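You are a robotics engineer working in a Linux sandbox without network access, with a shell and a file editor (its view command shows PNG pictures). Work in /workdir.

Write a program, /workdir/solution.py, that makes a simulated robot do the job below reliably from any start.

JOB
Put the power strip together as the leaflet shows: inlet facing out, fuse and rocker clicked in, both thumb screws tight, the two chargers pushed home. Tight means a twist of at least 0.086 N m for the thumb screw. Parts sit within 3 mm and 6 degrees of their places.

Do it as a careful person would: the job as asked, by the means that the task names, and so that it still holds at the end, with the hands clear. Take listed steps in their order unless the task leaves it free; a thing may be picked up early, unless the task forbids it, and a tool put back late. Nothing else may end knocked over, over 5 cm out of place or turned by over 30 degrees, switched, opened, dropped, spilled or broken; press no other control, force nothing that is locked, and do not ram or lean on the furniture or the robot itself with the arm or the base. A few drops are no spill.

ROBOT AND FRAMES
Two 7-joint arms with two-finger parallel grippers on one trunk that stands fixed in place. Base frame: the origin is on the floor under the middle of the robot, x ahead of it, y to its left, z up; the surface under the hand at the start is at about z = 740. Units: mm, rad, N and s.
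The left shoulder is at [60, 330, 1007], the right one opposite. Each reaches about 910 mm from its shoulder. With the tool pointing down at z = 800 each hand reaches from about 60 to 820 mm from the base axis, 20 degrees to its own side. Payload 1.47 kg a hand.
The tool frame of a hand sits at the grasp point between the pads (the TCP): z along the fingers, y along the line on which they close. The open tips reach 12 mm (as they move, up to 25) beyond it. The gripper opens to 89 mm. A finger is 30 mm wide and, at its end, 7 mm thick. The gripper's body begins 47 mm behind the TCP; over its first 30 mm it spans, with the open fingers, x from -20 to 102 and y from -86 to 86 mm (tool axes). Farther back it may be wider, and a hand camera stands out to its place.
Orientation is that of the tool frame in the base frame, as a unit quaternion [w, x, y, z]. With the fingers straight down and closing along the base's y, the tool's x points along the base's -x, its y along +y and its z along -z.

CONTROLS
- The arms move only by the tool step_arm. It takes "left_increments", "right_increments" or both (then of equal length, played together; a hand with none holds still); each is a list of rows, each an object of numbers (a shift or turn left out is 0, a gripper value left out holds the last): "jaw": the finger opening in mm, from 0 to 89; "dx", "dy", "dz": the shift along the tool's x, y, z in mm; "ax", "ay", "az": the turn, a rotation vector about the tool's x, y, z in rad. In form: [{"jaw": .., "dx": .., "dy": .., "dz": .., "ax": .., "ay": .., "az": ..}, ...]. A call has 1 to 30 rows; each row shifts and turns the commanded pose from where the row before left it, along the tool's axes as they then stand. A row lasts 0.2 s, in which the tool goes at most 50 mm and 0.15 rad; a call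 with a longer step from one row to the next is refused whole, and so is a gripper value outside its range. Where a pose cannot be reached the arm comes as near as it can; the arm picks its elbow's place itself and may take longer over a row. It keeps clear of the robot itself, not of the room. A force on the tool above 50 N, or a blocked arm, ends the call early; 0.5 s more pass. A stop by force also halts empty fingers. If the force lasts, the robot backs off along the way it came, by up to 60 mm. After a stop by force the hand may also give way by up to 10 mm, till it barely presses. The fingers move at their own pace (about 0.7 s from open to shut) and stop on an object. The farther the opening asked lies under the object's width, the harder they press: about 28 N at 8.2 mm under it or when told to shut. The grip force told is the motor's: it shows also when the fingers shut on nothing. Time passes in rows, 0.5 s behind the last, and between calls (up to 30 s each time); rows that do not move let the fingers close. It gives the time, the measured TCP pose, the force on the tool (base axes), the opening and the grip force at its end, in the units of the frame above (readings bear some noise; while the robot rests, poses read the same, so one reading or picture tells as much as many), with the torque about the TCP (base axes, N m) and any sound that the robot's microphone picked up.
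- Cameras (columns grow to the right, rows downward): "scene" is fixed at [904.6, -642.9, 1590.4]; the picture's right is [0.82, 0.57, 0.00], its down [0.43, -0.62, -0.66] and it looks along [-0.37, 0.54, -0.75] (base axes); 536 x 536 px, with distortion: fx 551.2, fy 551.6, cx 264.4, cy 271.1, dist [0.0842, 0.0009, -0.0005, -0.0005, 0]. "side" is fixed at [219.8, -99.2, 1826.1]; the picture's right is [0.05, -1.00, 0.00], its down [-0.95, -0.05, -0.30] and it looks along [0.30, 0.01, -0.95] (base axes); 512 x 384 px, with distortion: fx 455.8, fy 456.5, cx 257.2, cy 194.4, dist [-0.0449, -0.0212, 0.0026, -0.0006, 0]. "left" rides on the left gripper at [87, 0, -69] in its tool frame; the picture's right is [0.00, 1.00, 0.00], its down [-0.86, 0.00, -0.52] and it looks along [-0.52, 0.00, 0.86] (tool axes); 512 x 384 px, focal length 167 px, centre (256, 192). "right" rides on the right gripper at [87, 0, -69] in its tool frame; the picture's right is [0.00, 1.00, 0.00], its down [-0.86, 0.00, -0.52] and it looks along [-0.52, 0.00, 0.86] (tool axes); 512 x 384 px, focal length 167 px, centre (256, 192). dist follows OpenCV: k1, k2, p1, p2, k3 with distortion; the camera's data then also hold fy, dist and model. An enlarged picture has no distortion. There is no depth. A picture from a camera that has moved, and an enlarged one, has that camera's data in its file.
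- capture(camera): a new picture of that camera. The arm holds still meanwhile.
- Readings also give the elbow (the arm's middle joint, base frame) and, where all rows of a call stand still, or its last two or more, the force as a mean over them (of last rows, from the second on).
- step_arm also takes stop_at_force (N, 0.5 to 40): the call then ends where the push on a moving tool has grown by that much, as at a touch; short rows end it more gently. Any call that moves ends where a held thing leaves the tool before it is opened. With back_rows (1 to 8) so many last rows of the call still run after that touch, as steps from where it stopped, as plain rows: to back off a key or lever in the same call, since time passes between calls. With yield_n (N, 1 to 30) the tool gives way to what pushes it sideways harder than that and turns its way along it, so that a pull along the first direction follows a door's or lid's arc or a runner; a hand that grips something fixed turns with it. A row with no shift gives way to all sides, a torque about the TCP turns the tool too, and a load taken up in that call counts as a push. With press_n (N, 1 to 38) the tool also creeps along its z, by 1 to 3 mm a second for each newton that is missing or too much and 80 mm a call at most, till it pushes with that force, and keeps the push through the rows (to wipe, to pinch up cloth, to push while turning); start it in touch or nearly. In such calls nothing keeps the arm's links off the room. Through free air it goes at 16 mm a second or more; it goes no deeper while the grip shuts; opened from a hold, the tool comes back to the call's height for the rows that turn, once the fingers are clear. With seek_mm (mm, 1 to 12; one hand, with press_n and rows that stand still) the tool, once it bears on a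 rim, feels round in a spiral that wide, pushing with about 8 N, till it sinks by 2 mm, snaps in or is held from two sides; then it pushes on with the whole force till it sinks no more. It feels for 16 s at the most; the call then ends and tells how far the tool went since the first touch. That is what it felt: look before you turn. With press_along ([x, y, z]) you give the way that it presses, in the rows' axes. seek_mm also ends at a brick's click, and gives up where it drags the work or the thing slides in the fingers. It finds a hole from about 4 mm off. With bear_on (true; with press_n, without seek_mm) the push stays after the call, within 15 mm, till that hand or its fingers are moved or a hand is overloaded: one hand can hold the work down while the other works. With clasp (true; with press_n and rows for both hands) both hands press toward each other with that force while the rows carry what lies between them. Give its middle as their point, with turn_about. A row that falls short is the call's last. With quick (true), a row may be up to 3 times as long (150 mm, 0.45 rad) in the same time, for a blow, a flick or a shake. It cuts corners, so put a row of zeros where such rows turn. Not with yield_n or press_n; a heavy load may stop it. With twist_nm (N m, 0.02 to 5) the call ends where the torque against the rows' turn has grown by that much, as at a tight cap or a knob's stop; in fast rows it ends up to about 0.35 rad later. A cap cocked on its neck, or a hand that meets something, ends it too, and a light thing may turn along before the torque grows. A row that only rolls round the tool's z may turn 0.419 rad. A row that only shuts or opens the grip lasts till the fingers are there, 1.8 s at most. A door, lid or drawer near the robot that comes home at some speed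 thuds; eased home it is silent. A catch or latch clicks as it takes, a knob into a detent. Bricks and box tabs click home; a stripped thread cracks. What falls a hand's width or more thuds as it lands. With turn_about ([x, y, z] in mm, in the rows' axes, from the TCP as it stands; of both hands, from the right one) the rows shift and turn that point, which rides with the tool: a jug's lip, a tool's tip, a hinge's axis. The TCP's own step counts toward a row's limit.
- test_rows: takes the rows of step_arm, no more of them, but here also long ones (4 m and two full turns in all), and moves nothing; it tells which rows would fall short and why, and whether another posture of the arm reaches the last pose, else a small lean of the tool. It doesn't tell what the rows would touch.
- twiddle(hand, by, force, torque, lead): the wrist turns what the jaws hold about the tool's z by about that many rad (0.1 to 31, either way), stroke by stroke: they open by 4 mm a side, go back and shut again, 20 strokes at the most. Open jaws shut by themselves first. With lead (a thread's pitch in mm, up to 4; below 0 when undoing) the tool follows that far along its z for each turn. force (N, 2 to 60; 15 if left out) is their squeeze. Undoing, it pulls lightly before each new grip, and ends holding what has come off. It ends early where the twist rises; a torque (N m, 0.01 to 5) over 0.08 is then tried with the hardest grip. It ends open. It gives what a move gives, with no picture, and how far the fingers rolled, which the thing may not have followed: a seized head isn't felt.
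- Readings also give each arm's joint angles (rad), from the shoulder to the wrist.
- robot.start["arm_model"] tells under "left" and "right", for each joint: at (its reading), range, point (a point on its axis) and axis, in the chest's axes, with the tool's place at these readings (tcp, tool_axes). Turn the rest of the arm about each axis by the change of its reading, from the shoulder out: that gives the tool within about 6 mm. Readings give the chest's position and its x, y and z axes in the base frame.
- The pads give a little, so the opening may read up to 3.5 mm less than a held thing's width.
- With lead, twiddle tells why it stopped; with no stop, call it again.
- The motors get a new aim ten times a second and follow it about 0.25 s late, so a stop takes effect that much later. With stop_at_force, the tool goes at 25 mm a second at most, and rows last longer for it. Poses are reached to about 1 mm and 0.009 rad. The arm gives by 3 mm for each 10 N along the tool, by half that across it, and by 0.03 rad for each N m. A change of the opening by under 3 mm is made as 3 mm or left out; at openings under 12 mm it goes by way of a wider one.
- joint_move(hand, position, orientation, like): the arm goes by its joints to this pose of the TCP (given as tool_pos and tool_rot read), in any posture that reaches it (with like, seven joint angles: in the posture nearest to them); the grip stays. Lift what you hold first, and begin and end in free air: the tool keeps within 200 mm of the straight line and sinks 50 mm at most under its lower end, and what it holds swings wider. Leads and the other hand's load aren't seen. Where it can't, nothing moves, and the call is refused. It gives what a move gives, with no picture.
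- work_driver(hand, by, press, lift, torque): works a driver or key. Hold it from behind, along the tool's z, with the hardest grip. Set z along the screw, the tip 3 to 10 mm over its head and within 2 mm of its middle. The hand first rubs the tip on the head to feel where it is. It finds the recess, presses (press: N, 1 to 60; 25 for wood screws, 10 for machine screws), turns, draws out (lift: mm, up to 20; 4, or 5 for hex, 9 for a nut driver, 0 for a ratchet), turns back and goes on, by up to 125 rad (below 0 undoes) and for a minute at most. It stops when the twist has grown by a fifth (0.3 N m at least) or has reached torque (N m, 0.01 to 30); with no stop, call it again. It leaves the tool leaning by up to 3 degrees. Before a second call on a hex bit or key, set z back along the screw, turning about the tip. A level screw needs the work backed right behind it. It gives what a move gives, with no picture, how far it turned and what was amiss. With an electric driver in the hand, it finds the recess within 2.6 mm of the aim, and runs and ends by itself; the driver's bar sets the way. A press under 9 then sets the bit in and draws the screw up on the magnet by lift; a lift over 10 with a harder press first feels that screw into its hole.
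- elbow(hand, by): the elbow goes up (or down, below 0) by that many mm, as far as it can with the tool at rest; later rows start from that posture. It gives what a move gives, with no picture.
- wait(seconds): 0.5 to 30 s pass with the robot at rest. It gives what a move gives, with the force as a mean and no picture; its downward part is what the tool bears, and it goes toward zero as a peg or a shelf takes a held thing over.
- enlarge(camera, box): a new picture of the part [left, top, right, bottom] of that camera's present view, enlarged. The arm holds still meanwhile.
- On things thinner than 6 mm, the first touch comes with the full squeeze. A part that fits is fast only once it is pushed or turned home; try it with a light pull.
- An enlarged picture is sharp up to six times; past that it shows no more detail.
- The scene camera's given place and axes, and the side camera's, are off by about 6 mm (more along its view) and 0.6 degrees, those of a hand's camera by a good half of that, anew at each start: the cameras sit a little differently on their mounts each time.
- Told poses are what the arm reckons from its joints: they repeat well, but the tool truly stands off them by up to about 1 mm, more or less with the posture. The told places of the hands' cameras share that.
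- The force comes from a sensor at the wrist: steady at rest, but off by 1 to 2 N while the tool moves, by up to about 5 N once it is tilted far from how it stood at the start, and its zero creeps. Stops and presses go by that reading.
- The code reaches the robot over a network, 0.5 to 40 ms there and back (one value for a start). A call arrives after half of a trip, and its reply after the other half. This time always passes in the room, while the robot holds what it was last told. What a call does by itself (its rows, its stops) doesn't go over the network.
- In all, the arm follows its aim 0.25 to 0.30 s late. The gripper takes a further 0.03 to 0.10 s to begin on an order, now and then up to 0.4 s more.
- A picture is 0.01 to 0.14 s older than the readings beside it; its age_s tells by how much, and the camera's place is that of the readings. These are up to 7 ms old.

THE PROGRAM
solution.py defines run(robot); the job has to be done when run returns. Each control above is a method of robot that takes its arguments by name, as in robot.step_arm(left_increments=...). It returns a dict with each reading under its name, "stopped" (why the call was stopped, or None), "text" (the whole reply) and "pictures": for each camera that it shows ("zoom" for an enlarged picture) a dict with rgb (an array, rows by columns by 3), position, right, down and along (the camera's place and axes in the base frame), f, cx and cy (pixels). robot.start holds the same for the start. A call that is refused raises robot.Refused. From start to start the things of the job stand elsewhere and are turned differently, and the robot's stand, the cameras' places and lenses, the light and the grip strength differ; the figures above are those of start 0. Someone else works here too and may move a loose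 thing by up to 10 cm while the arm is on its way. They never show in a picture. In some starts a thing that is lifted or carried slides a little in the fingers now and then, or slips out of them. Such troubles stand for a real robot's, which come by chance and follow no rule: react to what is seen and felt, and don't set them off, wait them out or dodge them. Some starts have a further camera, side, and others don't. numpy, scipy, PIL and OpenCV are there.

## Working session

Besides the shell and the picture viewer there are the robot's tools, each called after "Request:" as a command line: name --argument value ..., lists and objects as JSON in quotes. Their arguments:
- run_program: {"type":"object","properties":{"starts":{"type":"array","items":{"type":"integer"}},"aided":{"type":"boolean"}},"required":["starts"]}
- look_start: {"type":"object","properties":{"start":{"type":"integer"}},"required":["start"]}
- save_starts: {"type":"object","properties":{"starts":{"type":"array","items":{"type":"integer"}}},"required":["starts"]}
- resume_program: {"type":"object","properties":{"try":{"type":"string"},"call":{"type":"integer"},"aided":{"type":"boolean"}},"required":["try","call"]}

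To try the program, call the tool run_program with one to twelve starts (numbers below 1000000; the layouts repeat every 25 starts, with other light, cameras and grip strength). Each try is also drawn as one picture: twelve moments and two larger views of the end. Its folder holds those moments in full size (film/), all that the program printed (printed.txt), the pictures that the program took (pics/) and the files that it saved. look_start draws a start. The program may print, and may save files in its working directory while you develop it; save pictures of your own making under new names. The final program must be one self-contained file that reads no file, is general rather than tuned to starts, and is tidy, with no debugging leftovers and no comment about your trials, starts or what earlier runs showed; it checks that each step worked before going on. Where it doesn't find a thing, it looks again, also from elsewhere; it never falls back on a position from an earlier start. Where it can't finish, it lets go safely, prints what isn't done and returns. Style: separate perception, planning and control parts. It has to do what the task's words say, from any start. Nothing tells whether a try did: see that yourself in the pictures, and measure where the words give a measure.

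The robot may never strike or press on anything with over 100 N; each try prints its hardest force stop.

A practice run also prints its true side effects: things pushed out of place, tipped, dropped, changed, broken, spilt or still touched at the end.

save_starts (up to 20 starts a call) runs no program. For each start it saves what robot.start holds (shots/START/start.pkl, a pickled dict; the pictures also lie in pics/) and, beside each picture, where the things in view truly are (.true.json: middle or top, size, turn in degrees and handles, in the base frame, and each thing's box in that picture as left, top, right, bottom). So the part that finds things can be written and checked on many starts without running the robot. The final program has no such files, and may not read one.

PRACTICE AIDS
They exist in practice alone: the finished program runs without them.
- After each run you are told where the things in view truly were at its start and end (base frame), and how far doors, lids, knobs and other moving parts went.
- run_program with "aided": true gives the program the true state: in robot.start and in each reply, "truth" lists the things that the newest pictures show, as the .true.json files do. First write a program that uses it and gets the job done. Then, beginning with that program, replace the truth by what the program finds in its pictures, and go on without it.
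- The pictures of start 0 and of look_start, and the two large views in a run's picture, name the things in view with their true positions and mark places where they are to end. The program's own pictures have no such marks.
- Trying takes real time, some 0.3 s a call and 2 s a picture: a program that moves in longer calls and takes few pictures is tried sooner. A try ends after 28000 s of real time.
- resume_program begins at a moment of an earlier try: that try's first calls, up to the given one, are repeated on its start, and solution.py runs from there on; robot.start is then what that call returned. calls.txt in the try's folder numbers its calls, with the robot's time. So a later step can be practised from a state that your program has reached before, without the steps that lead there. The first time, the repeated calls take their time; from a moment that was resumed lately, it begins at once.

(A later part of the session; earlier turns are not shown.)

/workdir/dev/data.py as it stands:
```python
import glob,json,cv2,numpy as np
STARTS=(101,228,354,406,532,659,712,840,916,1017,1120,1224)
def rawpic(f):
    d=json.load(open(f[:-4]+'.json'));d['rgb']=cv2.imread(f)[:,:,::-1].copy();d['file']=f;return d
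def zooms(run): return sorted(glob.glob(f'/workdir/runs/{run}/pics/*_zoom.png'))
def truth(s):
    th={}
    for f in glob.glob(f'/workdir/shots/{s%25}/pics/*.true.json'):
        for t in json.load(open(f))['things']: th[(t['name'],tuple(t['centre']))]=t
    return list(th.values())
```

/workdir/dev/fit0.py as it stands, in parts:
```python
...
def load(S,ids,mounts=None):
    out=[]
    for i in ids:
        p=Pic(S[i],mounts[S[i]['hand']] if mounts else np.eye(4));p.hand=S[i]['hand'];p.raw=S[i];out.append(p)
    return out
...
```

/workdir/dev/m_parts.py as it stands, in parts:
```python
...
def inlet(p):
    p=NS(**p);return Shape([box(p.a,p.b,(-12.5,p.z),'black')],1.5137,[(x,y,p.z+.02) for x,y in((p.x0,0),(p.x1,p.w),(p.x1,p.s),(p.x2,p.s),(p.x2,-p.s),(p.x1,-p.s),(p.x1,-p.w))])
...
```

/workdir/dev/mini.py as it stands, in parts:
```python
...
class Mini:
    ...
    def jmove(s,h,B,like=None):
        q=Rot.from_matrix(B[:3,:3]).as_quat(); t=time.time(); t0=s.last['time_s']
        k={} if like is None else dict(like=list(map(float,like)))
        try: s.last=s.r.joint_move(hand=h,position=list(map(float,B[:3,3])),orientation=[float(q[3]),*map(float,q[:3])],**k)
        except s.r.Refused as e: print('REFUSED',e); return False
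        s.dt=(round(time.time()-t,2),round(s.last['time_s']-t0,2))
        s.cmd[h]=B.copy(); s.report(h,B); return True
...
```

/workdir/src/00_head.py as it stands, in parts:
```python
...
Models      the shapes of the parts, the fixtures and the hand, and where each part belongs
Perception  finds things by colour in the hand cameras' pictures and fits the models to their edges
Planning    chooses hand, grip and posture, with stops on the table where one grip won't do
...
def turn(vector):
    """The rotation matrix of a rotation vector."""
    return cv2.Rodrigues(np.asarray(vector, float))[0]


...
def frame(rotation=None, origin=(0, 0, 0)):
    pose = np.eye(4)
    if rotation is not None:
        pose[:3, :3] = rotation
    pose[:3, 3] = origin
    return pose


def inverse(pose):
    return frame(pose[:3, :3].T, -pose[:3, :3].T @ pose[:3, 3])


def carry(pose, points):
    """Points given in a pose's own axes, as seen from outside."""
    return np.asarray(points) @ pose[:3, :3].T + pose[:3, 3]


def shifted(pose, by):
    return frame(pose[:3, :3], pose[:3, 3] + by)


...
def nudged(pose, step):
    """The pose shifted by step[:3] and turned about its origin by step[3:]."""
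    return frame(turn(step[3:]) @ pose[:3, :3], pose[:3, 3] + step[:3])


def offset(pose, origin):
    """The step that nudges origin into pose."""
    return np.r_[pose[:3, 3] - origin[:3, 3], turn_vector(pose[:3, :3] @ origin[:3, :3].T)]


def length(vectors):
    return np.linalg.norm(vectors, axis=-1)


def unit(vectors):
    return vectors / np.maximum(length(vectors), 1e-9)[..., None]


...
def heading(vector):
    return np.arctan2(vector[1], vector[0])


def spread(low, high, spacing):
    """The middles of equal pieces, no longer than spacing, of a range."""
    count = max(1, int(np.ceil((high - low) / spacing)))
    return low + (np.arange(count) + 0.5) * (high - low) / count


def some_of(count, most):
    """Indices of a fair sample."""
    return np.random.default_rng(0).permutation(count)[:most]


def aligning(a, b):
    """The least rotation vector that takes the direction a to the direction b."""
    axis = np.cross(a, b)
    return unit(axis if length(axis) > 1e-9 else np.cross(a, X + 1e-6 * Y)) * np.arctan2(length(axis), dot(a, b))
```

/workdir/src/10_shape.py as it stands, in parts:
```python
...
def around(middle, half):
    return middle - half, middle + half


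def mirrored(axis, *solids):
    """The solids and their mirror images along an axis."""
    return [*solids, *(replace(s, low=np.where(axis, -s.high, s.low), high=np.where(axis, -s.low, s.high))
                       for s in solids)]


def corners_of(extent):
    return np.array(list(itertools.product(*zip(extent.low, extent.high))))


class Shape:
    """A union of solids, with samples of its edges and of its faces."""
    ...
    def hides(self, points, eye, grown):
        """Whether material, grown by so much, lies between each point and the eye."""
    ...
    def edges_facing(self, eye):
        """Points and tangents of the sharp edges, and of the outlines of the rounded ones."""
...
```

View /workdir/v/b.png

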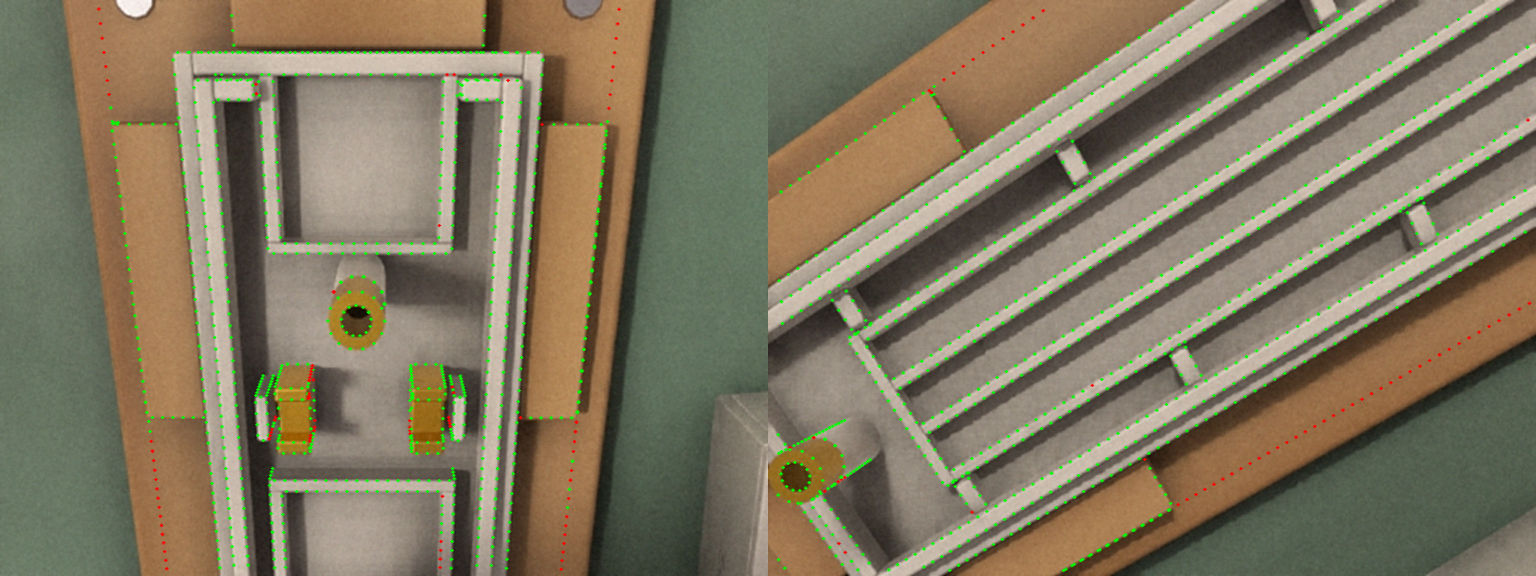

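```bash
cd /workdir && cat > src/20_parts.py <<'E'
@dataclass(eq=False)
class Kind:
    """A kind of thing. A part's z points up as it is fitted, and its x runs along the strip, away from the inlet."""
    name: str
    shape: Shape
    colour: str                 # the one it is spotted by
    rests: tuple = (Z,)         # which of its directions may point up when it lies free, the likeliest first
    symmetry: int = 1           # how many turns about its z leave it as it was
    pinches: tuple = ()         # boxes whose opposite faces the pads may take, each with the axis across them
    reversible: bool = False    # whether it is the same upside down

    @cached_property
    def twins(self):
        turns = [turn(Z * 2 * np.pi * k / self.symmetry) for k in range(self.symmetry)]
        return np.array([frame(t) for t in turns + [t @ turn(np.pi * X) for t in turns if self.reversible]])


def pinches(x, y, z, axes):
    return tuple((box(x, y, z, ""), "xyz".index(axis)) for axis in axes)


def charger(colour):
    solids = [box(12.8, 18, (2, 32), colour, bevel=3.8), rod(0, 0, 17.9, (-15.2, 2), colour, bevel=1.0),
              *mirrored(Y, rod(0, 9.5, 2, (-32, -15.2), "steel", bevel=0.8))]
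    return Kind(colour + " charger", Shape(solids), colour, (unit(X - 0.176 * Z), Y, -Z), 2,
                pinches(9, 18, (5, 29), "y") + pinches(12.8, 14, (5, 29), "x"))


TABLE = 740
FLOOR = 6
SOCKETS = (-30, 16, 62, 108)
POSTS = (-126, 145)
ROUND = 24

BASE = Kind("base", Shape([
    box(178, 47, (-8, 0), "wood"), *mirrored(X, box((160, 172), 20, (0, 8), "wood")),
    *mirrored(X, *mirrored(Y, box((100, 150), (29.2, 41), (0, 8), "wood"))),
    box(160, 29, (0, FLOOR), "white"), box((-160, -157), 22.55, (FLOOR, 12), "white"),
    box((153.7, 160), 22.55, (FLOOR, 12), "white"), box((153.7, 156.3), 22.55, (12, 16.2), "white"),
    box((-132.05, -130.5), 15.7, (FLOOR, 12.4), "white"),
    box(around(-76, 13.7), 17.7, (FLOOR, 13.1), "white"), box(around(-76, 11.5), 15.5, (FLOOR, 13.1), "", hollow=True),
    box((-56.65, -54.45), 15.3, (FLOOR, 11.2), "white"), box((132.45, 134.65), 15.3, (FLOOR, 11.2), "white"),
    *(solid for x in POSTS for solid in (rod(x, 0, 4.2, (FLOOR, 30.3), "white"), rod(x, 0, 4.2, (30.3, 42), "yellow"),
                                         rod(x, 0, 2.2, (31, 42), "", hollow=True))),
    *mirrored(Y, box(160, (22.55, 29), (FLOOR, 12), "white"), box(156.3, (22.55, 25.4), (12, 16.2), "white"),
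              box((-156.3, -153.7), (16.2, 22.55), (12, 16.2), "white"),
              box((-157, -132.05), (13.5, 15.7), (FLOOR, 12.4), "white"),
              box((-54.45, 132.45), (3.6, 5.5), (FLOOR, 11.2), "white"),
              box((-54.45, 132.45), (13.45, 15.3), (FLOOR, 11.2), "white"),
              *(box(around(x, 1.5), (15.3, 22.55), (FLOOR, 13.1), "white") for x in range(-53, 132, 46)),
              box(around(-104, 5.9), around(12, 2.85), (FLOOR, 21.4), "yellow"),
              box(around(-104, 3.9), around(12, 2.85), (16.8, 21.4), "", hollow=True),
              box(around(-104, 4), (16.6, 18.5), (FLOOR, 20.1), "white"))], 2.5), "white")
RACK = Kind("rack", Shape([
    box(100, 104, (0, 8), "wood"), box((-100, -44), 104, (8, 24), "wood"),
    *mirrored(Y, *(box(around(x + side, 2), around(77, 8), (8, 13), "wood")
                   for x in (-11, 34, 79) for side in (-6.6, 6.6)))], 2.5), "wood")
CRADLE = Kind("cradle", Shape([box(14, 11, (0, 12), "wood"), box(3.9, 11, (9.7, 12), "", hollow=True)]), "wood",
              symmetry=2)
LEAFLET = Kind("leaflet", Shape([box((0, 20), 220, (0, 330), "white")], 7), "white")
LEAFLET_LEAN = 20 * DEG

BAR = Kind("earth bar", Shape([box(93, 3, (-9.5, -6.5), "copper"), box(6.75, 1.3, (-6.5, 9.5), "copper")]), "copper",
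           (Z, unit(Y - 0.105 * Z)), 2, pinches(6.75, 1.3, (-6.5, 9.5), "yx"))
RAIL = Kind("rail", Shape([box(93, 3.45, (-10, -7), "yellow"),
                           *mirrored(X, *(box((x + 2.7 * side, x + 4.25 * side), 3.45, (-7, 10), "yellow")
                                          for x in (23, 69) for side in (1, -1)))]), "yellow",
            (Z, Y), 2, pinches(around(23, 4.25), 3.45, (-7, 10), "yx"))
FUSE = Kind("fuse", Shape([rod(0, 0, 2.85, 10, "white"), *mirrored(Z, rod(0, 0, 3.15, (10, 16), "steel"))], 1), "white",
            (X,), ROUND, pinches(0.5, 3.15, 16, "y") + pinches(2.5, 2.5, 16, "z"), reversible=True)
SWITCH = Kind("switch block", Shape([box(11, 15, (-19, 13.2), "blue"), box(3, 5, (13.2, 19), "white")]), "blue",
              (Z, X, Y), 2, pinches(11, 15, (-19, 13.2), "xy"))
INLET = Kind("inlet", Shape([box(12, 13, 12.5, "black")],
                            printed_outline=[(x, y, 12.52) for x, y in (
                                (-8.3, 0), (1, 7.6), (1, 2.85), (8.3, 2.85), (8.3, -2.85), (1, -2.85), (1, -7.6))]),
             "black", (Z,), 1, pinches(12, 13, 12.5, "xy"))
CUP = Kind("socket cup", Shape([box(21, 22, (2, 18), "grey"), rod(0, 0, 19.15, (5.8, 18), "", hollow=True),
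                                *mirrored(Y, rod(0, 9.5, 2.83, (2, 5.8), "", hollow=True),
                                          box(21, (19, 22), (-18, 2), "grey"))]), "grey",
           (Z, X, Y, -Z), 2, pinches(21, 22, 18, "y") + pinches(21, 22, (2, 18), "x"))
COVER = Kind("cover", Shape([box(160, 29, 16.5, "white"), box(157, 26, (-16.5, 14), "", hollow=True),
                             box(around(-76, 9.6), 13.8, (14, 16.5), "", hollow=True),
                             *(rod(x, 0, 2.5, (14, 16.5), "", hollow=True) for x in POSTS),
                             *(rod(x, 0, 19.2, (14, 16.5), "", hollow=True) for x in SOCKETS)], 2.5), "white",
             pinches=pinches(16, 29, 16.5, "y"))
ROCKER = Kind("rocker", Shape([box(9, 13, 8, "red", bevel=1.1)]), "red", (Z,), 2, pinches(9, 13, 8, "xy"))
SCREW = Kind("thumb screw", Shape([rod(0, 0, 8.9, (0, 12), "black", bevel=0.9),
                                   rod(0, 0, 1.95, (-12, 0), "steel", bevel=0.3)], 1), "black",
             (X, -Z), ROUND, pinches(1.5, 8.9, (1, 11), "y"))
GREEN_CHARGER, YELLOW_CHARGER = charger("green"), charger("yellow")

WIDEST = 89
FINGER_AXES = frame(np.array([X, Z, -Y]).T)
CAMERA_IN_TOOL = frame(turn(-31.13 * DEG * Y) @ turn(90 * DEG * Z), (87, 0, -69))


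def fingertip(opening):
    """How far the tips reach past the TCP: the fingers swing on links."""
    return np.sqrt(55 ** 2 - (opening / 2 - 9.035) ** 2) - 30.04


def plate(half, end, radius, z):
    """A layer of a finger, with its two rounded corners."""
    return [box(half, (end - 39, end - radius), z, "black"), box(half - radius, (end - radius, end), z, "black"),
            *mirrored(X, rod(half - radius, end - radius, radius, z, "black"))]


def finger_shape(opening):
    """Both fingers as the camera sees them, in FINGER_AXES."""
    tip, face = fingertip(opening), opening / 2
    return Shape(mirrored(Z, *plate(14.62, tip - 1.49, 2.8, (face, face + 2)),
                          *plate(15.86, tip, 4.16, (face + 2, face + 6.93)),
                          *plate(7.8, tip - 8.35, 5.6, (face + 6.93, face + 13.9))))


@lru_cache(maxsize=None)
def hand_shape(shut, opened):
    """The room that a hand takes while it goes between two openings, in FINGER_AXES."""
    tip, back, inner, outer = fingertip(shut), fingertip(opened), shut / 2, opened / 2
    return Shape([*mirrored(Z, *plate(15.9, tip, 4.2, (inner, outer + 7)),
                            box(8, (back - 40, tip - 8), (inner, outer + 14), "black"),
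                            box(14, (back - 53, tip - 38), (inner, outer + 24), "black"),
                            box(14, (back - 95, tip - 53), (6, outer + 42), "black")),
                  box(24, (-80, -46), 54, "white"), box(38, (-200, -80), 54, "white"),
                  box((-57, -30), (-122, -79), 17, "black"), box((70, 103), (-102, -60), 17, "black"),
                  box((38, 70), (-128, -90), 8, "black")])


E
cat > src/30_vision.py <<'E'
# ======================================================================================================================
# Perception
# ======================================================================================================================

EDGE_DIRECTIONS = 8
TABLE_RGB = np.array([92, 115, 92], np.float32)
COLOURS = {
    "table": lambda r, b, light: (np.hypot(r + 0.21, b + 0.21) < 0.13) & (light > -0.9),
    "wood": lambda r, b, light: (r > 0.22) & (r < 0.62) & (b < -0.25) & (b > -0.85),
    "copper": lambda r, b, light: (r > 0.62) & (r < 1.15) & (b < -0.25),
    "yellow": lambda r, b, light: (r > 0.05) & (r < 0.6) & (b < -0.8),
    "red": lambda r, b, light: (r > 0.8) & (b > -0.4),
    "blue": lambda r, b, light: b - r > 0.5,
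    "green": lambda r, b, light: (r < -0.55) & (b < -0.3),
    "grey": lambda r, b, light: (np.hypot(r + 0.02, b - 0.02) < 0.15) & (light > -0.9) & (light < 0.55),
    "white": lambda r, b, light: (np.hypot(r - 0.05, b + 0.06) < 0.15) & (light > 0),
    "black": lambda r, b, light: (np.hypot(r, b) < 0.17) & (light < -0.5),
    "steel": lambda r, b, light: np.hypot(r, b) < 0.2,
}


@dataclass
class Estimate:
    """A pose, the covariance of a nudge of it, and how well the picture bears it out (0 to 1)."""
    pose: np.ndarray
    covariance: np.ndarray
    edges: float = 0.0
    colour: float = 0.0
    seen: float = 0.0

    @property
    def score(self):
        return self.edges * (0.25 + 0.75 * self.colour)


def covariance_of(shift, degrees):
    return np.diag(np.r_[np.ones(3) * shift, np.ones(3) * degrees * DEG] ** 2)


class Picture:
    """A hand camera's picture, its geometry, and the edges and colours in it."""

    def __init__(self, raw, tool, camera_in_tool, balance):
        self.rgb, self.balance = np.ascontiguousarray(raw["rgb"]), balance
        self.size = np.array(self.rgb.shape[1::-1])
        self.focal, self.centre = raw["f"], np.array([raw["cx"], raw["cy"]]) - 0.5
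        self.tool, self.pose = tool, tool @ camera_in_tool
        self.eye = self.pose[:3, 3]
        self.smooth = cv2.GaussianBlur(self.rgb.astype(np.float32), (0, 0), 0.8)
        self.obstacles = []
        self._masks = {}

    def project(self, points):
        local = (points - self.eye) @ self.pose[:3, :3]
        return self.centre + self.focal * local[..., :2] / np.maximum(local[..., 2:], 1)

    def on_level(self, pixels, height):
        """Where the pixels' rays reach a height."""
        slopes = (np.asarray(pixels) - self.centre) / self.focal
        rays = slopes @ self.pose[:3, :2].T + self.pose[:3, 2]
        return self.eye + rays * (height - self.eye[2]) / np.minimum(rays[..., 2:], -0.01)

    def scale_at(self, point):
        """Pixels per mm."""
        return self.focal / max((point - self.eye) @ self.pose[:3, 2], 1)

    def contains(self, pixels, margin=3):
        return ((pixels >= margin) & (pixels < self.size - 1 - margin)).all(-1)

    def hidden(self, points, obstacles):
        """Whether each point lies behind one of these shapes, each given with its pose and a margin."""
        hidden = np.zeros(len(points), bool)
        for shape, pose, grown in obstacles:
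            hidden |= shape.hides(carry(inverse(pose), points), carry(inverse(pose), self.eye), grown)
        return hidden

    def shows(self, points):
        return self.contains(self.project(points)) & ~self.hidden(points, self.obstacles)

    def flow(self, points, pivot):
        """How the points' pixels move with a nudge about the pivot: points x 2 x 6."""
        moves = np.concatenate([np.broadcast_to(np.eye(3), (len(points), 3, 3)),
                                np.cross(np.eye(3), (points - pivot)[:, None])], 1)
        return (self.project(points[:, None] + 1e-4 * moves) - self.project(points)[:, None]).swapaxes(1, 2) * 1e4

    def outline(self, shape, pose, most):
        """A shape's visible edge points, their pixels and normals, and the share of its edges that they are."""
        points, tangents = shape.edges_facing(carry(inverse(pose), self.eye))
        ahead, points = carry(pose, points + tangents), carry(pose, points)
        pixels = self.project(points)
        along, inside = self.project(ahead) - pixels, self.contains(pixels)
        index = np.flatnonzero(inside & (length(np.cross(ahead - points, unit(points - self.eye))) > 0.3))
        index = index[some_of(len(index), most)]
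        bare = index[~self.hidden(points[index], [(shape, pose, -0.01)])]
        index = bare[self.shows(points[bare])]
        return (points[index], pixels[index], unit(along[index])[:, ::-1] * [1, -1],
                inside.mean() * len(index) / max(len(bare), 1))

    def surface(self, shape, pose, most):
        points, normals, colours = shape.faces
        facing = dot(normals, unit(carry(inverse(pose), self.eye) - points)) > 0.35
        points = carry(pose, points)
        index = np.flatnonzero(facing & self.contains(self.project(points)))
        index = index[some_of(len(index), most)]
        index = index[~self.hidden(points[index], [(shape, pose, -0.01), *self.obstacles])]
        return points[index], colours[index]

    def silhouette(self, solids, pose, grown):
        mask = np.zeros(self.rgb.shape[:2], np.uint8)
        for solid in solids:
            corners = corners_of(replace(solid, low=solid.low - grown, high=solid.high + grown))
            cv2.fillConvexPoly(mask, cv2.convexHull(np.int32(np.rint(self.project(carry(pose, corners))))), 1)
        return mask > 0

    def edges_across(self, pixels, normals, reach):
        """Places and strengths (0 to 1) of the edges met along each normal, to a fraction of a pixel."""
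        steps = np.arange(-reach - 2, reach + 3)
        grid = pixels[:, None] + steps[:, None] * normals[:, None]
        beside = (normals[:, ::-1] * [1, -1])[:, None]
        profile = sum(cv2.remap(self.smooth, (grid + k * beside).astype(np.float32), None, cv2.INTER_LINEAR,
                                borderMode=cv2.BORDER_REPLICATE) for k in (-2, 0, 2)) / 3
        slope = length(profile[:, 2:] - profile[:, :-2]) / 2
        before, at, after = slope[:, :-2], slope[:, 1:-1], slope[:, 2:]
        peak = (at >= before) & (at > after)
        places = steps[2:-2] + peak * 0.5 * (before - after) / np.minimum(before - 2 * at + after, -1e-6)
        return places, peak * at ** 2 / (at ** 2 + 40)

    @cached_property
    def edge_distances(self):
        """For each direction, every pixel's distance to the nearest edge of about that direction."""
        levels = cv2.GaussianBlur(np.sqrt(self.smooth + 8) * 40, (0, 0), 0.7)
        dx, dy = cv2.Sobel(levels, cv2.CV_32F, 1, 0), cv2.Sobel(levels, cv2.CV_32F, 0, 1)
        low = 30 + 1.5 * np.median(np.hypot(dx[::4, ::4], dy[::4, ::4]))
        rows, columns = np.nonzero(cv2.Canny(dx.astype(np.int16), dy.astype(np.int16), low, 1.5 * low, L2gradient=True))
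        doubled = np.angle(((dx[rows, columns] + 1j * dy[rows, columns]) ** 2).sum(1))
        distances = np.empty((EDGE_DIRECTIONS, *self.rgb.shape[:2]), np.float32)
        for k in range(EDGE_DIRECTIONS):
            alike = np.cos(doubled - 2 * np.pi * k / EDGE_DIRECTIONS) > 0.68
            blank = np.ones(self.rgb.shape[:2], np.uint8)
            blank[rows[alike], columns[alike]] = 0
            distances[k] = np.minimum(cv2.distanceTransform(blank, cv2.DIST_L2, 3), 99)
        return distances

    def _indices(self, pixels):
        whole = np.clip(np.rint(pixels), 0, self.size - 1).astype(np.int32)
        return whole[..., 1], whole[..., 0]

    def edge_support(self, pixels, normals, tolerance):
        """The share of the points (second last axis) that lie on edges of their own direction."""
        directions = np.rint(heading(normals.T) / np.pi * EDGE_DIRECTIONS).astype(int) % EDGE_DIRECTIONS
        distances = self.edge_distances[(directions, *self._indices(pixels))]
        return np.clip(1.5 - distances / tolerance, 0, 1).mean(-1)

    def colour_support(self, pixels, colours):
        """The share of the points (second last axis) that have their colour; small patches count for more."""
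        rows, columns = self._indices(pixels)
        names, counts = np.unique(colours, return_counts=True)
        shares = [self.mask(name)[rows[..., colours == name], columns[..., colours == name]].mean(-1) for name in names]
        return np.average(shares, axis=0, weights=np.sqrt(counts))

    @cached_property
    def tints(self):
        """Logs of red over green, of blue over green and of the brightness over the table's."""
        red, green, blue = cv2.split(np.log(cv2.blur(self.smooth, (3, 3)) * self.balance + 6))
        return red - green, blue - green, np.maximum(np.maximum(red, green), blue) - np.log(TABLE_RGB[1] + 6)

    def mask(self, colour):
        if colour not in self._masks:
            self._masks[colour] = COLOURS[colour](*self.tints)
        return self._masks[colour]


def search(picture, shape, poses, radius, plane=(X, Y), keep=3):
    """Slides each pose within a plane to where it suits the picture best, and gives the best few."""
    found = []
    for pose in poses:
        edges, _, normals, seen = picture.outline(shape, pose, 220)
        faces, colours = picture.surface(shape, pose, 80)
        if len(edges) < 8 or not len(faces):
            continue
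        points = np.vstack([edges, faces])
        pixels = picture.project(points).astype(np.float32)
        flows = np.array([picture.project(points + axis) - pixels for axis in plane], np.float32)
        scale, span, best = picture.scale_at(edges.mean(0)), radius, np.zeros(2)
        while True:
            pitch = max(span / 5, 1.5 / scale)
            steps = pitch * np.arange(-np.ceil(span / pitch), np.ceil(span / pitch) + 1)
            shifts = best + np.stack(np.meshgrid(steps, steps), -1).reshape(-1, 2)
            moved = pixels + np.tensordot(shifts.astype(np.float32), flows, 1)
            scores = (picture.edge_support(moved[:, :len(edges)], normals, max(2.5, 0.7 * pitch * scale))
                      * (0.25 + picture.colour_support(moved[:, len(edges):], colours)))
            best, span = shifts[scores.argmax()], pitch
            if pitch * scale < 2:
                break
        found.append((scores.max() * seen ** 0.25, shifted(pose, best @ plane)))
    return [pose for _, pose in sorted(found, key=lambda item: -item[0])[:keep]]


def fit(picture, shape, pose, prior, reaches=(6, 4, 3, 2)):
    """Draws the shape's edges onto the picture's, from a pose nearby, weighed against a prior estimate."""
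    prior_weight = np.linalg.inv(prior.covariance)
    for reach in reaches:
        points, pixels, normals, seen = picture.outline(shape, pose, 900)
        if len(points) < 8:
            return Estimate(prior.pose, prior.covariance)
        places, strengths = picture.edges_across(pixels, normals, reach)
        slopes = np.einsum("ni,nij->nj", normals, picture.flow(points, pose[:3, 3]))
        pull, step = prior_weight @ offset(prior.pose, pose), np.zeros(6)
        for blur in np.geomspace(0.5 * reach, 0.3 * reach, 4):
            odds = strengths * np.exp(-0.5 * ((places - (slopes @ step)[:, None]) / blur) ** 2)
            total = odds.sum(1) + 1e-9
            weighted = slopes.T * (total / (total + 0.3) * min(1.5, 120 / len(points)))
            weight = weighted @ slopes + prior_weight
            step = np.linalg.solve(weight, weighted @ (dot(odds, places) / total) + pull)
        pose = nudged(pose, step)
    faces, colours = picture.surface(shape, pose, 300)
    return Estimate(pose, np.linalg.inv(weight), seen=seen,
                    edges=picture.edge_support(pixels + normals * (slopes @ step)[:, None], normals, 1.6),
                    colour=picture.colour_support(picture.project(faces), colours) if len(faces) else 0.0)


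def best_fit(picture, shape, poses, radius, covariance, plane=(X, Y), keep=3):
    """The best of the fits that begin within a radius of these poses."""
    fits = [fit(picture, shape, pose, Estimate(pose, covariance))
            for pose in search(picture, shape, poses, radius, plane, keep)]
    return max(fits, key=lambda estimate: estimate.score, default=Estimate(poses[0], covariance))


class Camera:
    """A hand's camera. It learns its place on the hand from pictures of the fingers."""

    def __init__(self, robot, arm):
        self.robot, self.arm = robot, arm
        self.in_tool, self.doubt = CAMERA_IN_TOOL, covariance_of(6, 0.6)
        self.told_offsets = []
        self.balance = np.ones(3, np.float32)

    def picture_from(self, raw):
        """The told place of the camera is steadier than the tool's readings, so the tool's pose is taken from it."""
        axes = Rotation.from_matrix(np.array([raw["right"], raw["down"], raw["along"]]).T).as_matrix()
        told = frame(axes, raw["position"])
        self.told_offsets.append(offset(inverse(self.arm.pose) @ told, CAMERA_IN_TOOL))
        tool = told @ inverse(nudged(CAMERA_IN_TOOL, np.median(self.told_offsets, 0)))
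        picture = Picture(raw, tool, self.in_tool, self.balance)
        opening = round(self.arm.opening)
        picture.obstacles = [(hand_shape(opening, opening, with_camera=False), tool @ FINGER_AXES, 0.6)]
        return picture

    def picture(self, centre=(256, 192), zoom=1.0):
        half = np.array([256, 192]) / zoom
        centre = np.clip(centre, half, (512, 384) - half)
        reply = self.robot.enlarge(camera=self.arm.hand, box=np.r_[centre - half, centre + half].tolist())
        return self.picture_from(reply["pictures"]["zoom"])

    def picture_of(self, points, margin, least_zoom=1.0):
        """A picture as large as will hold the points, with a margin in mm around them."""
        local = carry(inverse(self.arm.pose @ self.in_tool), np.reshape(points, (-1, 3)))
        scale = 167.4 / np.maximum(local[:, 2:], 20)
        low = np.maximum(((local[:, :2] - margin) * scale).min(0), (-256, -192))
        high = np.minimum(((local[:, :2] + margin) * scale).max(0), (256, 120))
        zoom = np.clip(((512, 384) / np.maximum(high - low, 1)).min(), least_zoom, 6)
        return self.picture((low + high) / 2 + (256, 192), zoom)

    def learn_colours(self, picture):
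        """Takes the table, the commonest greenish colour, as the reference."""
        pixels = picture.smooth[::3, ::3].reshape(-1, 3)
        tints = np.log((pixels[:, ::2] + 6) / (pixels[:, 1:2] + 6))
        greenish = (tints.sum(1) < -0.25) & (tints.max(1) < -0.03)
        self.balance = TABLE_RGB / np.median(pixels[greenish], 0)

    def learn_place(self, picture):
        """Corrects the camera's place by where the fingers show. Tells whether they were made out."""
        shape, expected = finger_shape(self.arm.opening), picture.tool @ FINGER_AXES
        picture.obstacles = []
        axes = np.kron(np.eye(2), picture.tool[:3, :3])
        prior = Estimate(expected, axes @ self.doubt @ axes.T)
        leeway = min(2.5 * np.sqrt(self.doubt[:3, :3].trace()), 12)
        poses = [shifted(expected, depth * picture.pose[:3, 2]) for depth in spread(-leeway, leeway, 2)]
        seen = max((fit(picture, shape, pose, prior)
                    for pose in search(picture, shape, poses, leeway, picture.pose[:3, :2].T)),
                   key=lambda estimate: estimate.edges, default=prior)
        if seen.edges < 0.3:
            return False
        self.in_tool = FINGER_AXES @ inverse(seen.pose) @ picture.pose
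        self.doubt = axes.T @ seen.covariance @ axes
        return True


E
python - <<'E'
s=open('/workdir/src/20_parts.py').read()
s=s.replace("def hand_shape(shut, opened):","def hand_shape(shut, opened, with_camera=True):")
s=s.replace('''    return Shape([*mirrored(Z, *plate(15.9''','''    camera = [box((70, 103), (-102, -60), 17, "black"), box((38, 70), (-128, -90), 8, "black")] if with_camera else []
    return Shape([*mirrored(Z, *plate(15.9''').replace('''box((-57, -30), (-122, -79), 17, "black"), box((70, 103), (-102, -60), 17, "black"),
                  box((38, 70), (-128, -90), 8, "black")])''','''box((-57, -30), (-122, -79), 17, "black"), *camera])''')
open('/workdir/src/20_parts.py','w').write(s)
E
cat > dev/off.py <<'E'
# offline helpers: loads src/*, fake robot over the survey mosaics
import glob,pickle,time,sys,os
for _f in sorted(glob.glob('/workdir/src/*.py')): exec(compile(open(_f).read(),_f,'exec'))
exec(open('/workdir/dev/data.py').read())
from types import SimpleNamespace as NS
np.set_printoptions(precision=2,suppress=True,linewidth=200);cv2.setNumThreads(1)
def mosaic(fs):
    r=[rawpic(f) for f in fs];d=dict(r[0]);im=np.zeros((1518,2024,3),'u1')
    for t in r:
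        x,y=round(d['cx']-t['cx']),round(d['cy']-t['cy']);im[y:y+384,x:x+512]=t['rgb']
    d['rgb']=im;return d
def tool_of(raw): return frame(Rotation.from_matrix(np.array([raw["right"], raw["down"], raw["along"]]).T).as_matrix(),raw['position'])@inverse(CAMERA_IN_TOOL)
class Fake:
    def __init__(s,start):
        s.z=zooms(f'006_start{start}');s.cams={h:Camera(s,NS(hand=h,opening=88.8,pose=None)) for h in HANDS};s.n=0
    def calibrate(s):
        out=[]
        for h,i,w in(('right',68,33),('left',103,102)):
            c=s.cams[h];raw=rawpic(s.z[w]);c.arm.pose=tool_of(raw);c.learn_colours(c.picture_from(raw))
            raw=rawpic(s.z[i]);c.arm.pose=tool_of(raw);out.append(c.learn_place(c.picture_from(raw)))
        return out
    def at(s,k):
        i=17*k+(k>3);s.m=mosaic(s.z[i:i+16]);c=s.cams['right' if k<4 else 'left'];c.arm.pose=tool_of(s.m);return c
    def enlarge(s,camera,box):
        s.n+=1;m=s.m;z=512/(box[2]-box[0]);d=dict(m,f=m['f']*z/6,cx=(256-box[0])*z,cy=(192-box[1])*z);k=6/z
        im=cv2.GaussianBlur(m['rgb'],(0,0),.35*k) if k>1.5 else m['rgb']
        d['rgb']=cv2.warpAffine(im,np.array([[k,0,m['cx']-.5-k*(d['cx']-.5)],[0,k,m['cy']-.5-k*(d['cy']-.5)]]),(512,384),flags=cv2.INTER_LINEAR|cv2.WARP_INVERSE_MAP,borderValue=(128,64,128))
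        return {'pictures':{'zoom':d}}
def overlay(p,items,sc=1):
    im=cv2.resize(p.rgb[:,:,::-1],None,fx=sc,fy=sc,interpolation=cv2.INTER_CUBIC if sc>1 else cv2.INTER_AREA)
    for sh,T,*lab in items:
        P,uv,n,_=p.outline(sh,T,900)
        for u,nn in zip(uv,n): cv2.circle(im,tuple(np.round(((u+.5)*sc-.5)*8).astype(int)),6,(0,255,0) if p.edge_support(u[None],nn[None],1.6)>.5 else (0,0,255),-1,cv2.LINE_AA,3)
        if lab and len(uv): cv2.putText(im,lab[0],tuple(np.int32(np.clip(uv.min(0)*sc,12,999))),0,.45,(0,255,255),1,cv2.LINE_AA)
    return im
def tile(ims,cols,name='/workdir/v/a.png'):
    ims=list(ims)
    while len(ims)%cols: ims.append(np.zeros_like(ims[0]))
    cv2.imwrite(name,np.vstack([np.hstack(ims[i:i+cols]) for i in range(0,len(ims),cols)]))
KIND_OF={'copper earth bar':BAR,'brass contact rail':RAIL,'mains inlet':INLET,'switch block':SWITCH,'socket cup':CUP,'strip cover':COVER,'cartridge fuse':FUSE,'red rocker':ROCKER,'thumb screw':SCREW,'green charger':GREEN_CHARGER,'yellow charger':YELLOW_CHARGER}
E
cat > /tmp/c.py <<'E'
exec(open('dev/off.py').read())
print(truth(0)[-1])
rows=[];t0=time.time()
for st in STARTS:
    F=Fake(st);ok=F.calibrate();print(st,ok,*[offset(F.cams[h].in_tool,CAMERA_IN_TOOL)*np.repeat([1,1/DEG],3) for h in HANDS],*[F.cams[h].balance for h in HANDS])
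    for k in range(6):
        c=F.at(k);wide=c.picture((256,126),1.53)
        for t in truth(st):
            K=KIND_OF[t['name']];P=np.array(t['centre'],float)
            if not wide.contains(wide.project(P),35): continue
            p=c.picture_of(P,K.shape.radius+4)
            yaws=np.arange(0,360,12) if K.rests[0] is not Z else [t['turn_deg']] if 'turn_deg' in t else [[v for kk,v in t.items() if 'turn' in kk][0]]
            poses=[frame(turn(y*DEG*Z)@turn(aligning(u,Z)),P) for y in yaws for u in (K.rests[:2] if len(yaws)>1 else K.rests[:1])]
            e=best_fit(p,K.shape,poses,8,covariance_of(4,4))
            pts,cols=p.surface(K.shape,e.pose,150);r,cc=p._indices(p.project(pts))
            rows.append((st,k,K.name,e.edges,e.colour,e.seen,e.pose[:3,3]-P,cols,np.array([a[r,cc] for a in p.tints]).T))
pickle.dump(rows,open('/tmp/rows.pkl','wb'));print(time.time()-t0)
for n in sorted({r[2] for r in rows}):
    R=[r for r in rows if r[2]==n];print(n,len(R),'edges',np.percentile([r[3] for r in R],[0,10,50]),'colour',np.percentile([r[4] for r in R],[0,10,50]),'err',np.median([r[6] for r in R],0),np.percentile([abs(r[6]) for r in R],80,0))
E
time OMP_NUM_THREADS=1 python /tmp/c.py
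```

```text
{'name': 'yellow charger', 'centre': [467.0, 40.0, 758.0], 'size': [36.0, 36.0, 64.0], 'yaw': -10.0, 'tilt': 100, 'foot_top_z': [735.0, 782.0], 'box': [169, 151, 190, 179]}
101 [True, True] [-4.3   1.11  4.29 -0.04 -0.1  -0.43] [ 3.18 -0.48 -0.85 -0.17 -0.12  0.13] [1.16 1.26 1.22] [0.99 1.04 0.97]Traceback (most recent call last):
  File "/tmp/c.py", line 12, in <module>
    yaws=np.arange(0,360,12) if K.rests[0] is not Z else [t['turn_deg']] if 'turn_deg' in t else [[v for kk,v in t.items() if 'turn' in kk][0]]
                                                                                                  ~~~~~~~~~~~~~~~~~~~~~~~~~~~~~~~~~~~~~~~~~^^^
IndexError: list index out of range

real	0m1.854s
user	0m1.601s
sys	0m0.106s
```

```bash
cd /workdir && sed -i "s/\[t\['turn_deg'\]\] if .*$/[t['yaw']]/" /tmp/c.py && time OMP_NUM_THREADS=1 python /tmp/c.py && cat > /tmp/p.py <<'E'
import pickle,numpy as np,cv2
rows=pickle.load(open('/tmp/rows.pkl','rb'));C=dict(copper=(0,100,220),yellow=(0,200,200),red=(0,0,255),blue=(255,0,0),green=(0,160,0),grey=(200,0,200),white=(160,160,160),black=(0,0,0),steel=(255,220,0))
def plot(f,xr,yr,g):
    im=np.full((500,500,3),255,'u1');T=lambda x,y:(int((x-xr[0])/(xr[1]-xr[0])*500),int((yr[1]-y)/(yr[1]-yr[0])*500))
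    for v in np.arange(-3,3,g[0]): cv2.line(im,T(v,-9),T(v,9),(230,230,230));cv2.putText(im,f'{v:.1f}',(T(v,0)[0],10),0,.35,0)
    for v in np.arange(-3,3,g[1]): cv2.line(im,T(-9,v),T(9,v),(230,230,230));cv2.putText(im,f'{v:.1f}',(0,T(0,v)[1]),0,.35,0)
    for r in rows:
        if r[3]>.5:
            for c,t in zip(r[7][:25],r[8]): cv2.circle(im,T(*f(t)),0,C[c])
    return im
cv2.imwrite('v/a.png',np.hstack([plot(lambda t:t[:2],(-1.4,2),(-2,1),(.2,.2)),plot(lambda t:t[:2],(-.4,.3),(-.4,.3),(.1,.1)),plot(lambda t:(t[0]-t[1],t[2]),(-.4,.4),(-2.4,1),(.1,.2))]))
E
python /tmp/p.py
```

```text
{'name': 'yellow charger', 'centre': [467.0, 40.0, 758.0], 'size': [36.0, 36.0, 64.0], 'yaw': -10.0, 'tilt': 100, 'foot_top_z': [735.0, 782.0], 'box': [169, 151, 190, 179]}
101 [True, True] [-4.3   1.11  4.29 -0.04 -0.1  -0.43] [ 3.18 -0.48 -0.85 -0.17 -0.12  0.13] [1.16 1.26 1.22] [0.99 1.04 0.97]
228 [True, True] [-1.84 -3.67  1.19 -0.18 -0.29 -0.17] [ 0.52 -0.67 -0.24  0.13 -0.36 -0.21] [0.96 1.04 0.97] [1.28 1.36 1.24]
354 [True, True] [ 1.59  1.98 -0.3  -0.18 -0.05 -0.06] [ 0.29  1.8   4.01 -0.14  0.19  0.19] [1.   1.06 0.99] [0.87 0.95 0.9 ]
406 [True, True] [-3.42  1.92  2.02 -0.11 -0.05  0.16] [-3.39 -2.31  2.64  0.04 -0.16 -0.21] [0.89 0.97 0.93] [1.09 1.13 1.06]
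532 [True, True] [ 3.31  0.45 -5.42 -0.57 -0.17  0.02] [-0.25 -3.53  0.39  0.18 -0.17 -0.14] [0.76 0.79 0.75] [0.99 1.05 1.01]
659 [True, True] [-0.03 -1.66  0.85  0.01 -0.19  0.06] [ 3.35 -0.83 -3.63  0.09 -0.07 -0.02] [1.02 1.06 1.02] [1.12 1.12 1.05]
712 [True, True] [-3.55 -2.02  4.07  0.16  0.08  0.29] [-2.76 -0.65  2.1   0.12 -0.22 -0.27] [0.92 0.95 0.9 ] [0.93 0.93 0.83]
840 [True, True] [-2.55 -0.99  5.24 -0.04 -0.21  0.19] [ 1.39 -1.42 -4.16 -0.12 -0.28  0.37] [1.12 1.18 1.14] [1.02 1.1  1.09]
916 [True, True] [-4.45 -0.7   2.01 -0.09 -0.07 -0.13] [ 0.42 -5.68  0.16  0.06 -0.01  0.27] [1.1  1.12 1.05] [1.   1.03 0.97]
1017 [True, True] [ 2.08  3.56 -4.67  0.49 -0.07 -0.1 ] [-1.49 -3.17  2.62  0.39  0.03  0.32] [1.01 1.07 1.01] [1.08 1.16 1.1 ]
1120 [True, True] [-2.1  -0.64 -5.31 -0.17 -0.23 -0.12] [ 3.81 -3.28 -2.29  0.02 -0.13  0.06] [1.16 1.25 1.22] [0.92 0.99 0.95]
1224 [True, True] [ 0.36  2.38  0.44  0.23  0.01 -0.23] [-3.3   0.24  5.6   0.04  0.16 -0.41] [0.9  0.96 0.94] [1.05 1.11 1.07]
66.99064469337463
cover 21 edges [0.68 0.7  0.88] colour [0.49 0.59 0.95] err [-0.72  0.34 -0.73] [1.55 0.89 1.17]
earth bar 26 edges [0.67 0.82 0.9 ] colour [0.05 0.06 0.26] err [-0.68 -0.22 -0.24] [1.75 1.58 1.9 ]
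fuse 27 edges [0.48 0.56 0.66] colour [0.27 0.77 0.9 ] err [-0.44 -0.2  -1.08] [1.21 1.45 2.77]
green charger 24 edges [0.38 0.48 0.69] colour [0.41 0.53 0.73] err [-0.54 -0.38 -1.43] [1.13 2.43 3.07]
inlet 28 edges [0.63 0.82 0.88] colour [0.14 0.26 0.46] err [-1.62  0.1  -3.82] [2.75 3.22 4.53]
rail 52 edges [0.67 0.8  0.85] colour [0.51 0.79 0.99] err [-0.72 -0.18 -1.6 ] [1.45 1.44 2.59]
rocker 34 edges [0.78 0.91 0.95] colour [0.22 0.46 0.91] err [-0.4   0.39 -1.69] [1.92 1.65 2.86]
socket cup 96 edges [0.79 0.86 0.9 ] colour [0.69 0.8  0.91] err [-1.3   0.02 -3.23] [2.19 1.88 4.11]
switch block 28 edges [0.72 0.86 0.92] colour [0.25 0.57 0.91] err [-1.07  0.21 -4.16] [2.11 2.55 5.02]
thumb screw 46 edges [0.52 0.58 0.74] colour [0.35 0.45 0.78] err [-0.76  0.25 -2.59] [2.37 3.01 6.24]
yellow charger 25 edges [0.49 0.61 0.69] colour [0.63 0.72 0.89] err [-0.28 -0.16 -0.03] [1.3  1.44 1.34]
real	1m7.625s
user	1m6.398s
sys	0m0.676s
```

View /workdir/v/a.png

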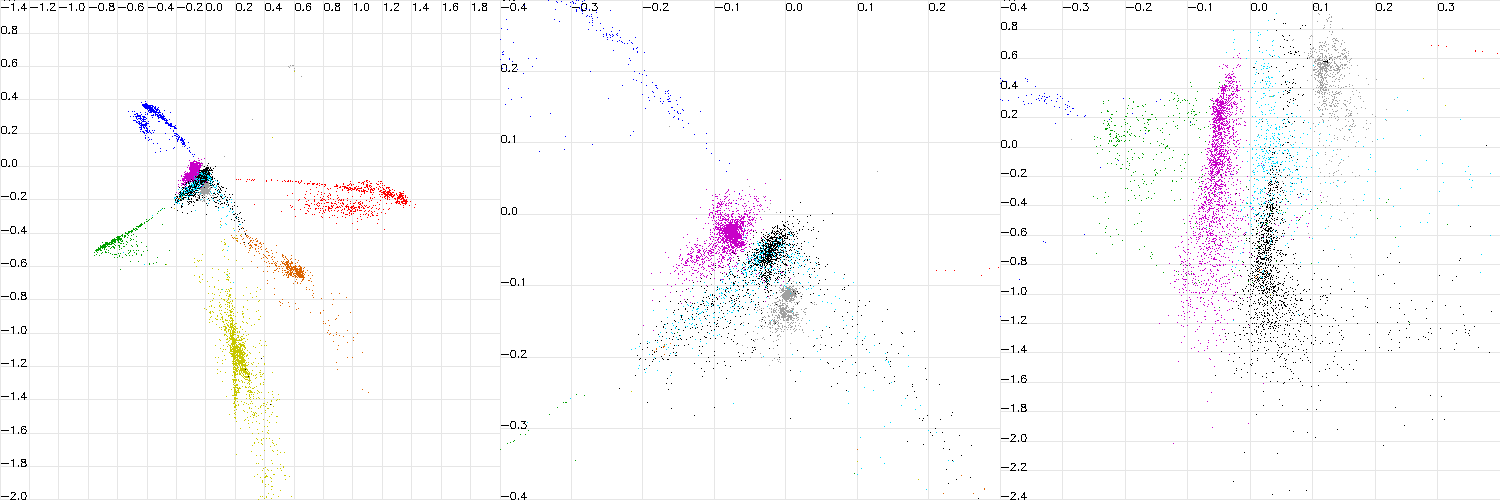

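```bash
cd /workdir && cat > /tmp/c2.py <<'E'
exec(open('dev/off.py').read())
out={};ims=[]
def lin(p,g,s):
    p.edge_distances;p.tints
    x=cv2.GaussianBlur(np.float32((p.rgb/100.)**g*100/g),(0,0),s);p.smooth=x
for st in STARTS:
    F=Fake(st);F.calibrate();n=0
    for k in (0,4,5):
        c=F.at(k);wide=c.picture((256,126),1.53)
        for t in truth(st):
            K=KIND_OF[t['name']];P=np.array(t['centre'],float)
            if K not in(CUP,SWITCH,INLET,ROCKER,COVER,BAR,RAIL) or not wide.contains(wide.project(P),35): continue
            p=c.picture_of(P,K.shape.radius+4);T=frame(turn(t['yaw']*DEG*Z),P)
            if K is BAR and n<1 and k:
                n+=1;r,b,l=p.tints;ims.append(cv2.resize(np.hstack([p.rgb[:,:,::-1]]+[cv2.applyColorMap(np.uint8(np.clip(v,0,1)*255),cv2.COLORMAP_TURBO) for v in(r,)]),None,fx=.48,fy=.48,interpolation=cv2.INTER_AREA))
            e=best_fit(p,K.shape,[T],8,covariance_of(4,.2))
            for g in(1,1.6,2.2):
                lin(p,g,.8);f=fit(p,K.shape,e.pose,Estimate(e.pose,covariance_of(10,.2)),(3,2,2));out.setdefault((K.name,g),[]).append(f.pose[2,3]-P[2])
for k in sorted(out): print(k,len(out[k]),np.percentile(out[k],[16,50,84]))
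tile(ims,3)
E
time OMP_NUM_THREADS=1 python /tmp/c2.py
```

```text
('cover', 1) 2 [-0.86 -0.49 -0.12]
('cover', 1.6) 2 [-0.83 -0.43 -0.03]
('cover', 2.2) 2 [-0.88 -0.44  0.01]
('earth bar', 1) 19 [-4.67 -0.34  0.84]
('earth bar', 1.6) 19 [-6.81 -0.68  0.22]
('earth bar', 2.2) 19 [-8.32 -1.    0.95]
('inlet', 1) 20 [-4.39 -3.82 -2.78]
('inlet', 1.6) 20 [-4.46 -3.66 -2.87]
('inlet', 2.2) 20 [-4.37 -3.57 -2.54]
('rail', 1) 37 [-2.39 -1.21 -0.24]
('rail', 1.6) 37 [-2.56 -1.28 -0.4 ]
('rail', 2.2) 37 [-2.62 -1.26 -0.52]
('rocker', 1) 16 [-2.3  -1.55 -0.97]
('rocker', 1.6) 16 [-2.91 -1.8  -0.87]
('rocker', 2.2) 16 [-3.64 -2.31 -0.88]
('socket cup', 1) 14 [-4.31 -3.53 -3.07]
('socket cup', 1.6) 14 [-4.4  -3.52 -3.05]
('socket cup', 2.2) 14 [-4.47 -3.41 -2.96]
('switch block', 1) 19 [-5.13 -4.4  -2.8 ]
('switch block', 1.6) 19 [-5.29 -4.51 -3.32]
('switch block', 2.2) 19 [-5.48 -4.87 -3.41]
real	0m32.906s
user	0m32.423s
sys	0m0.460s
```

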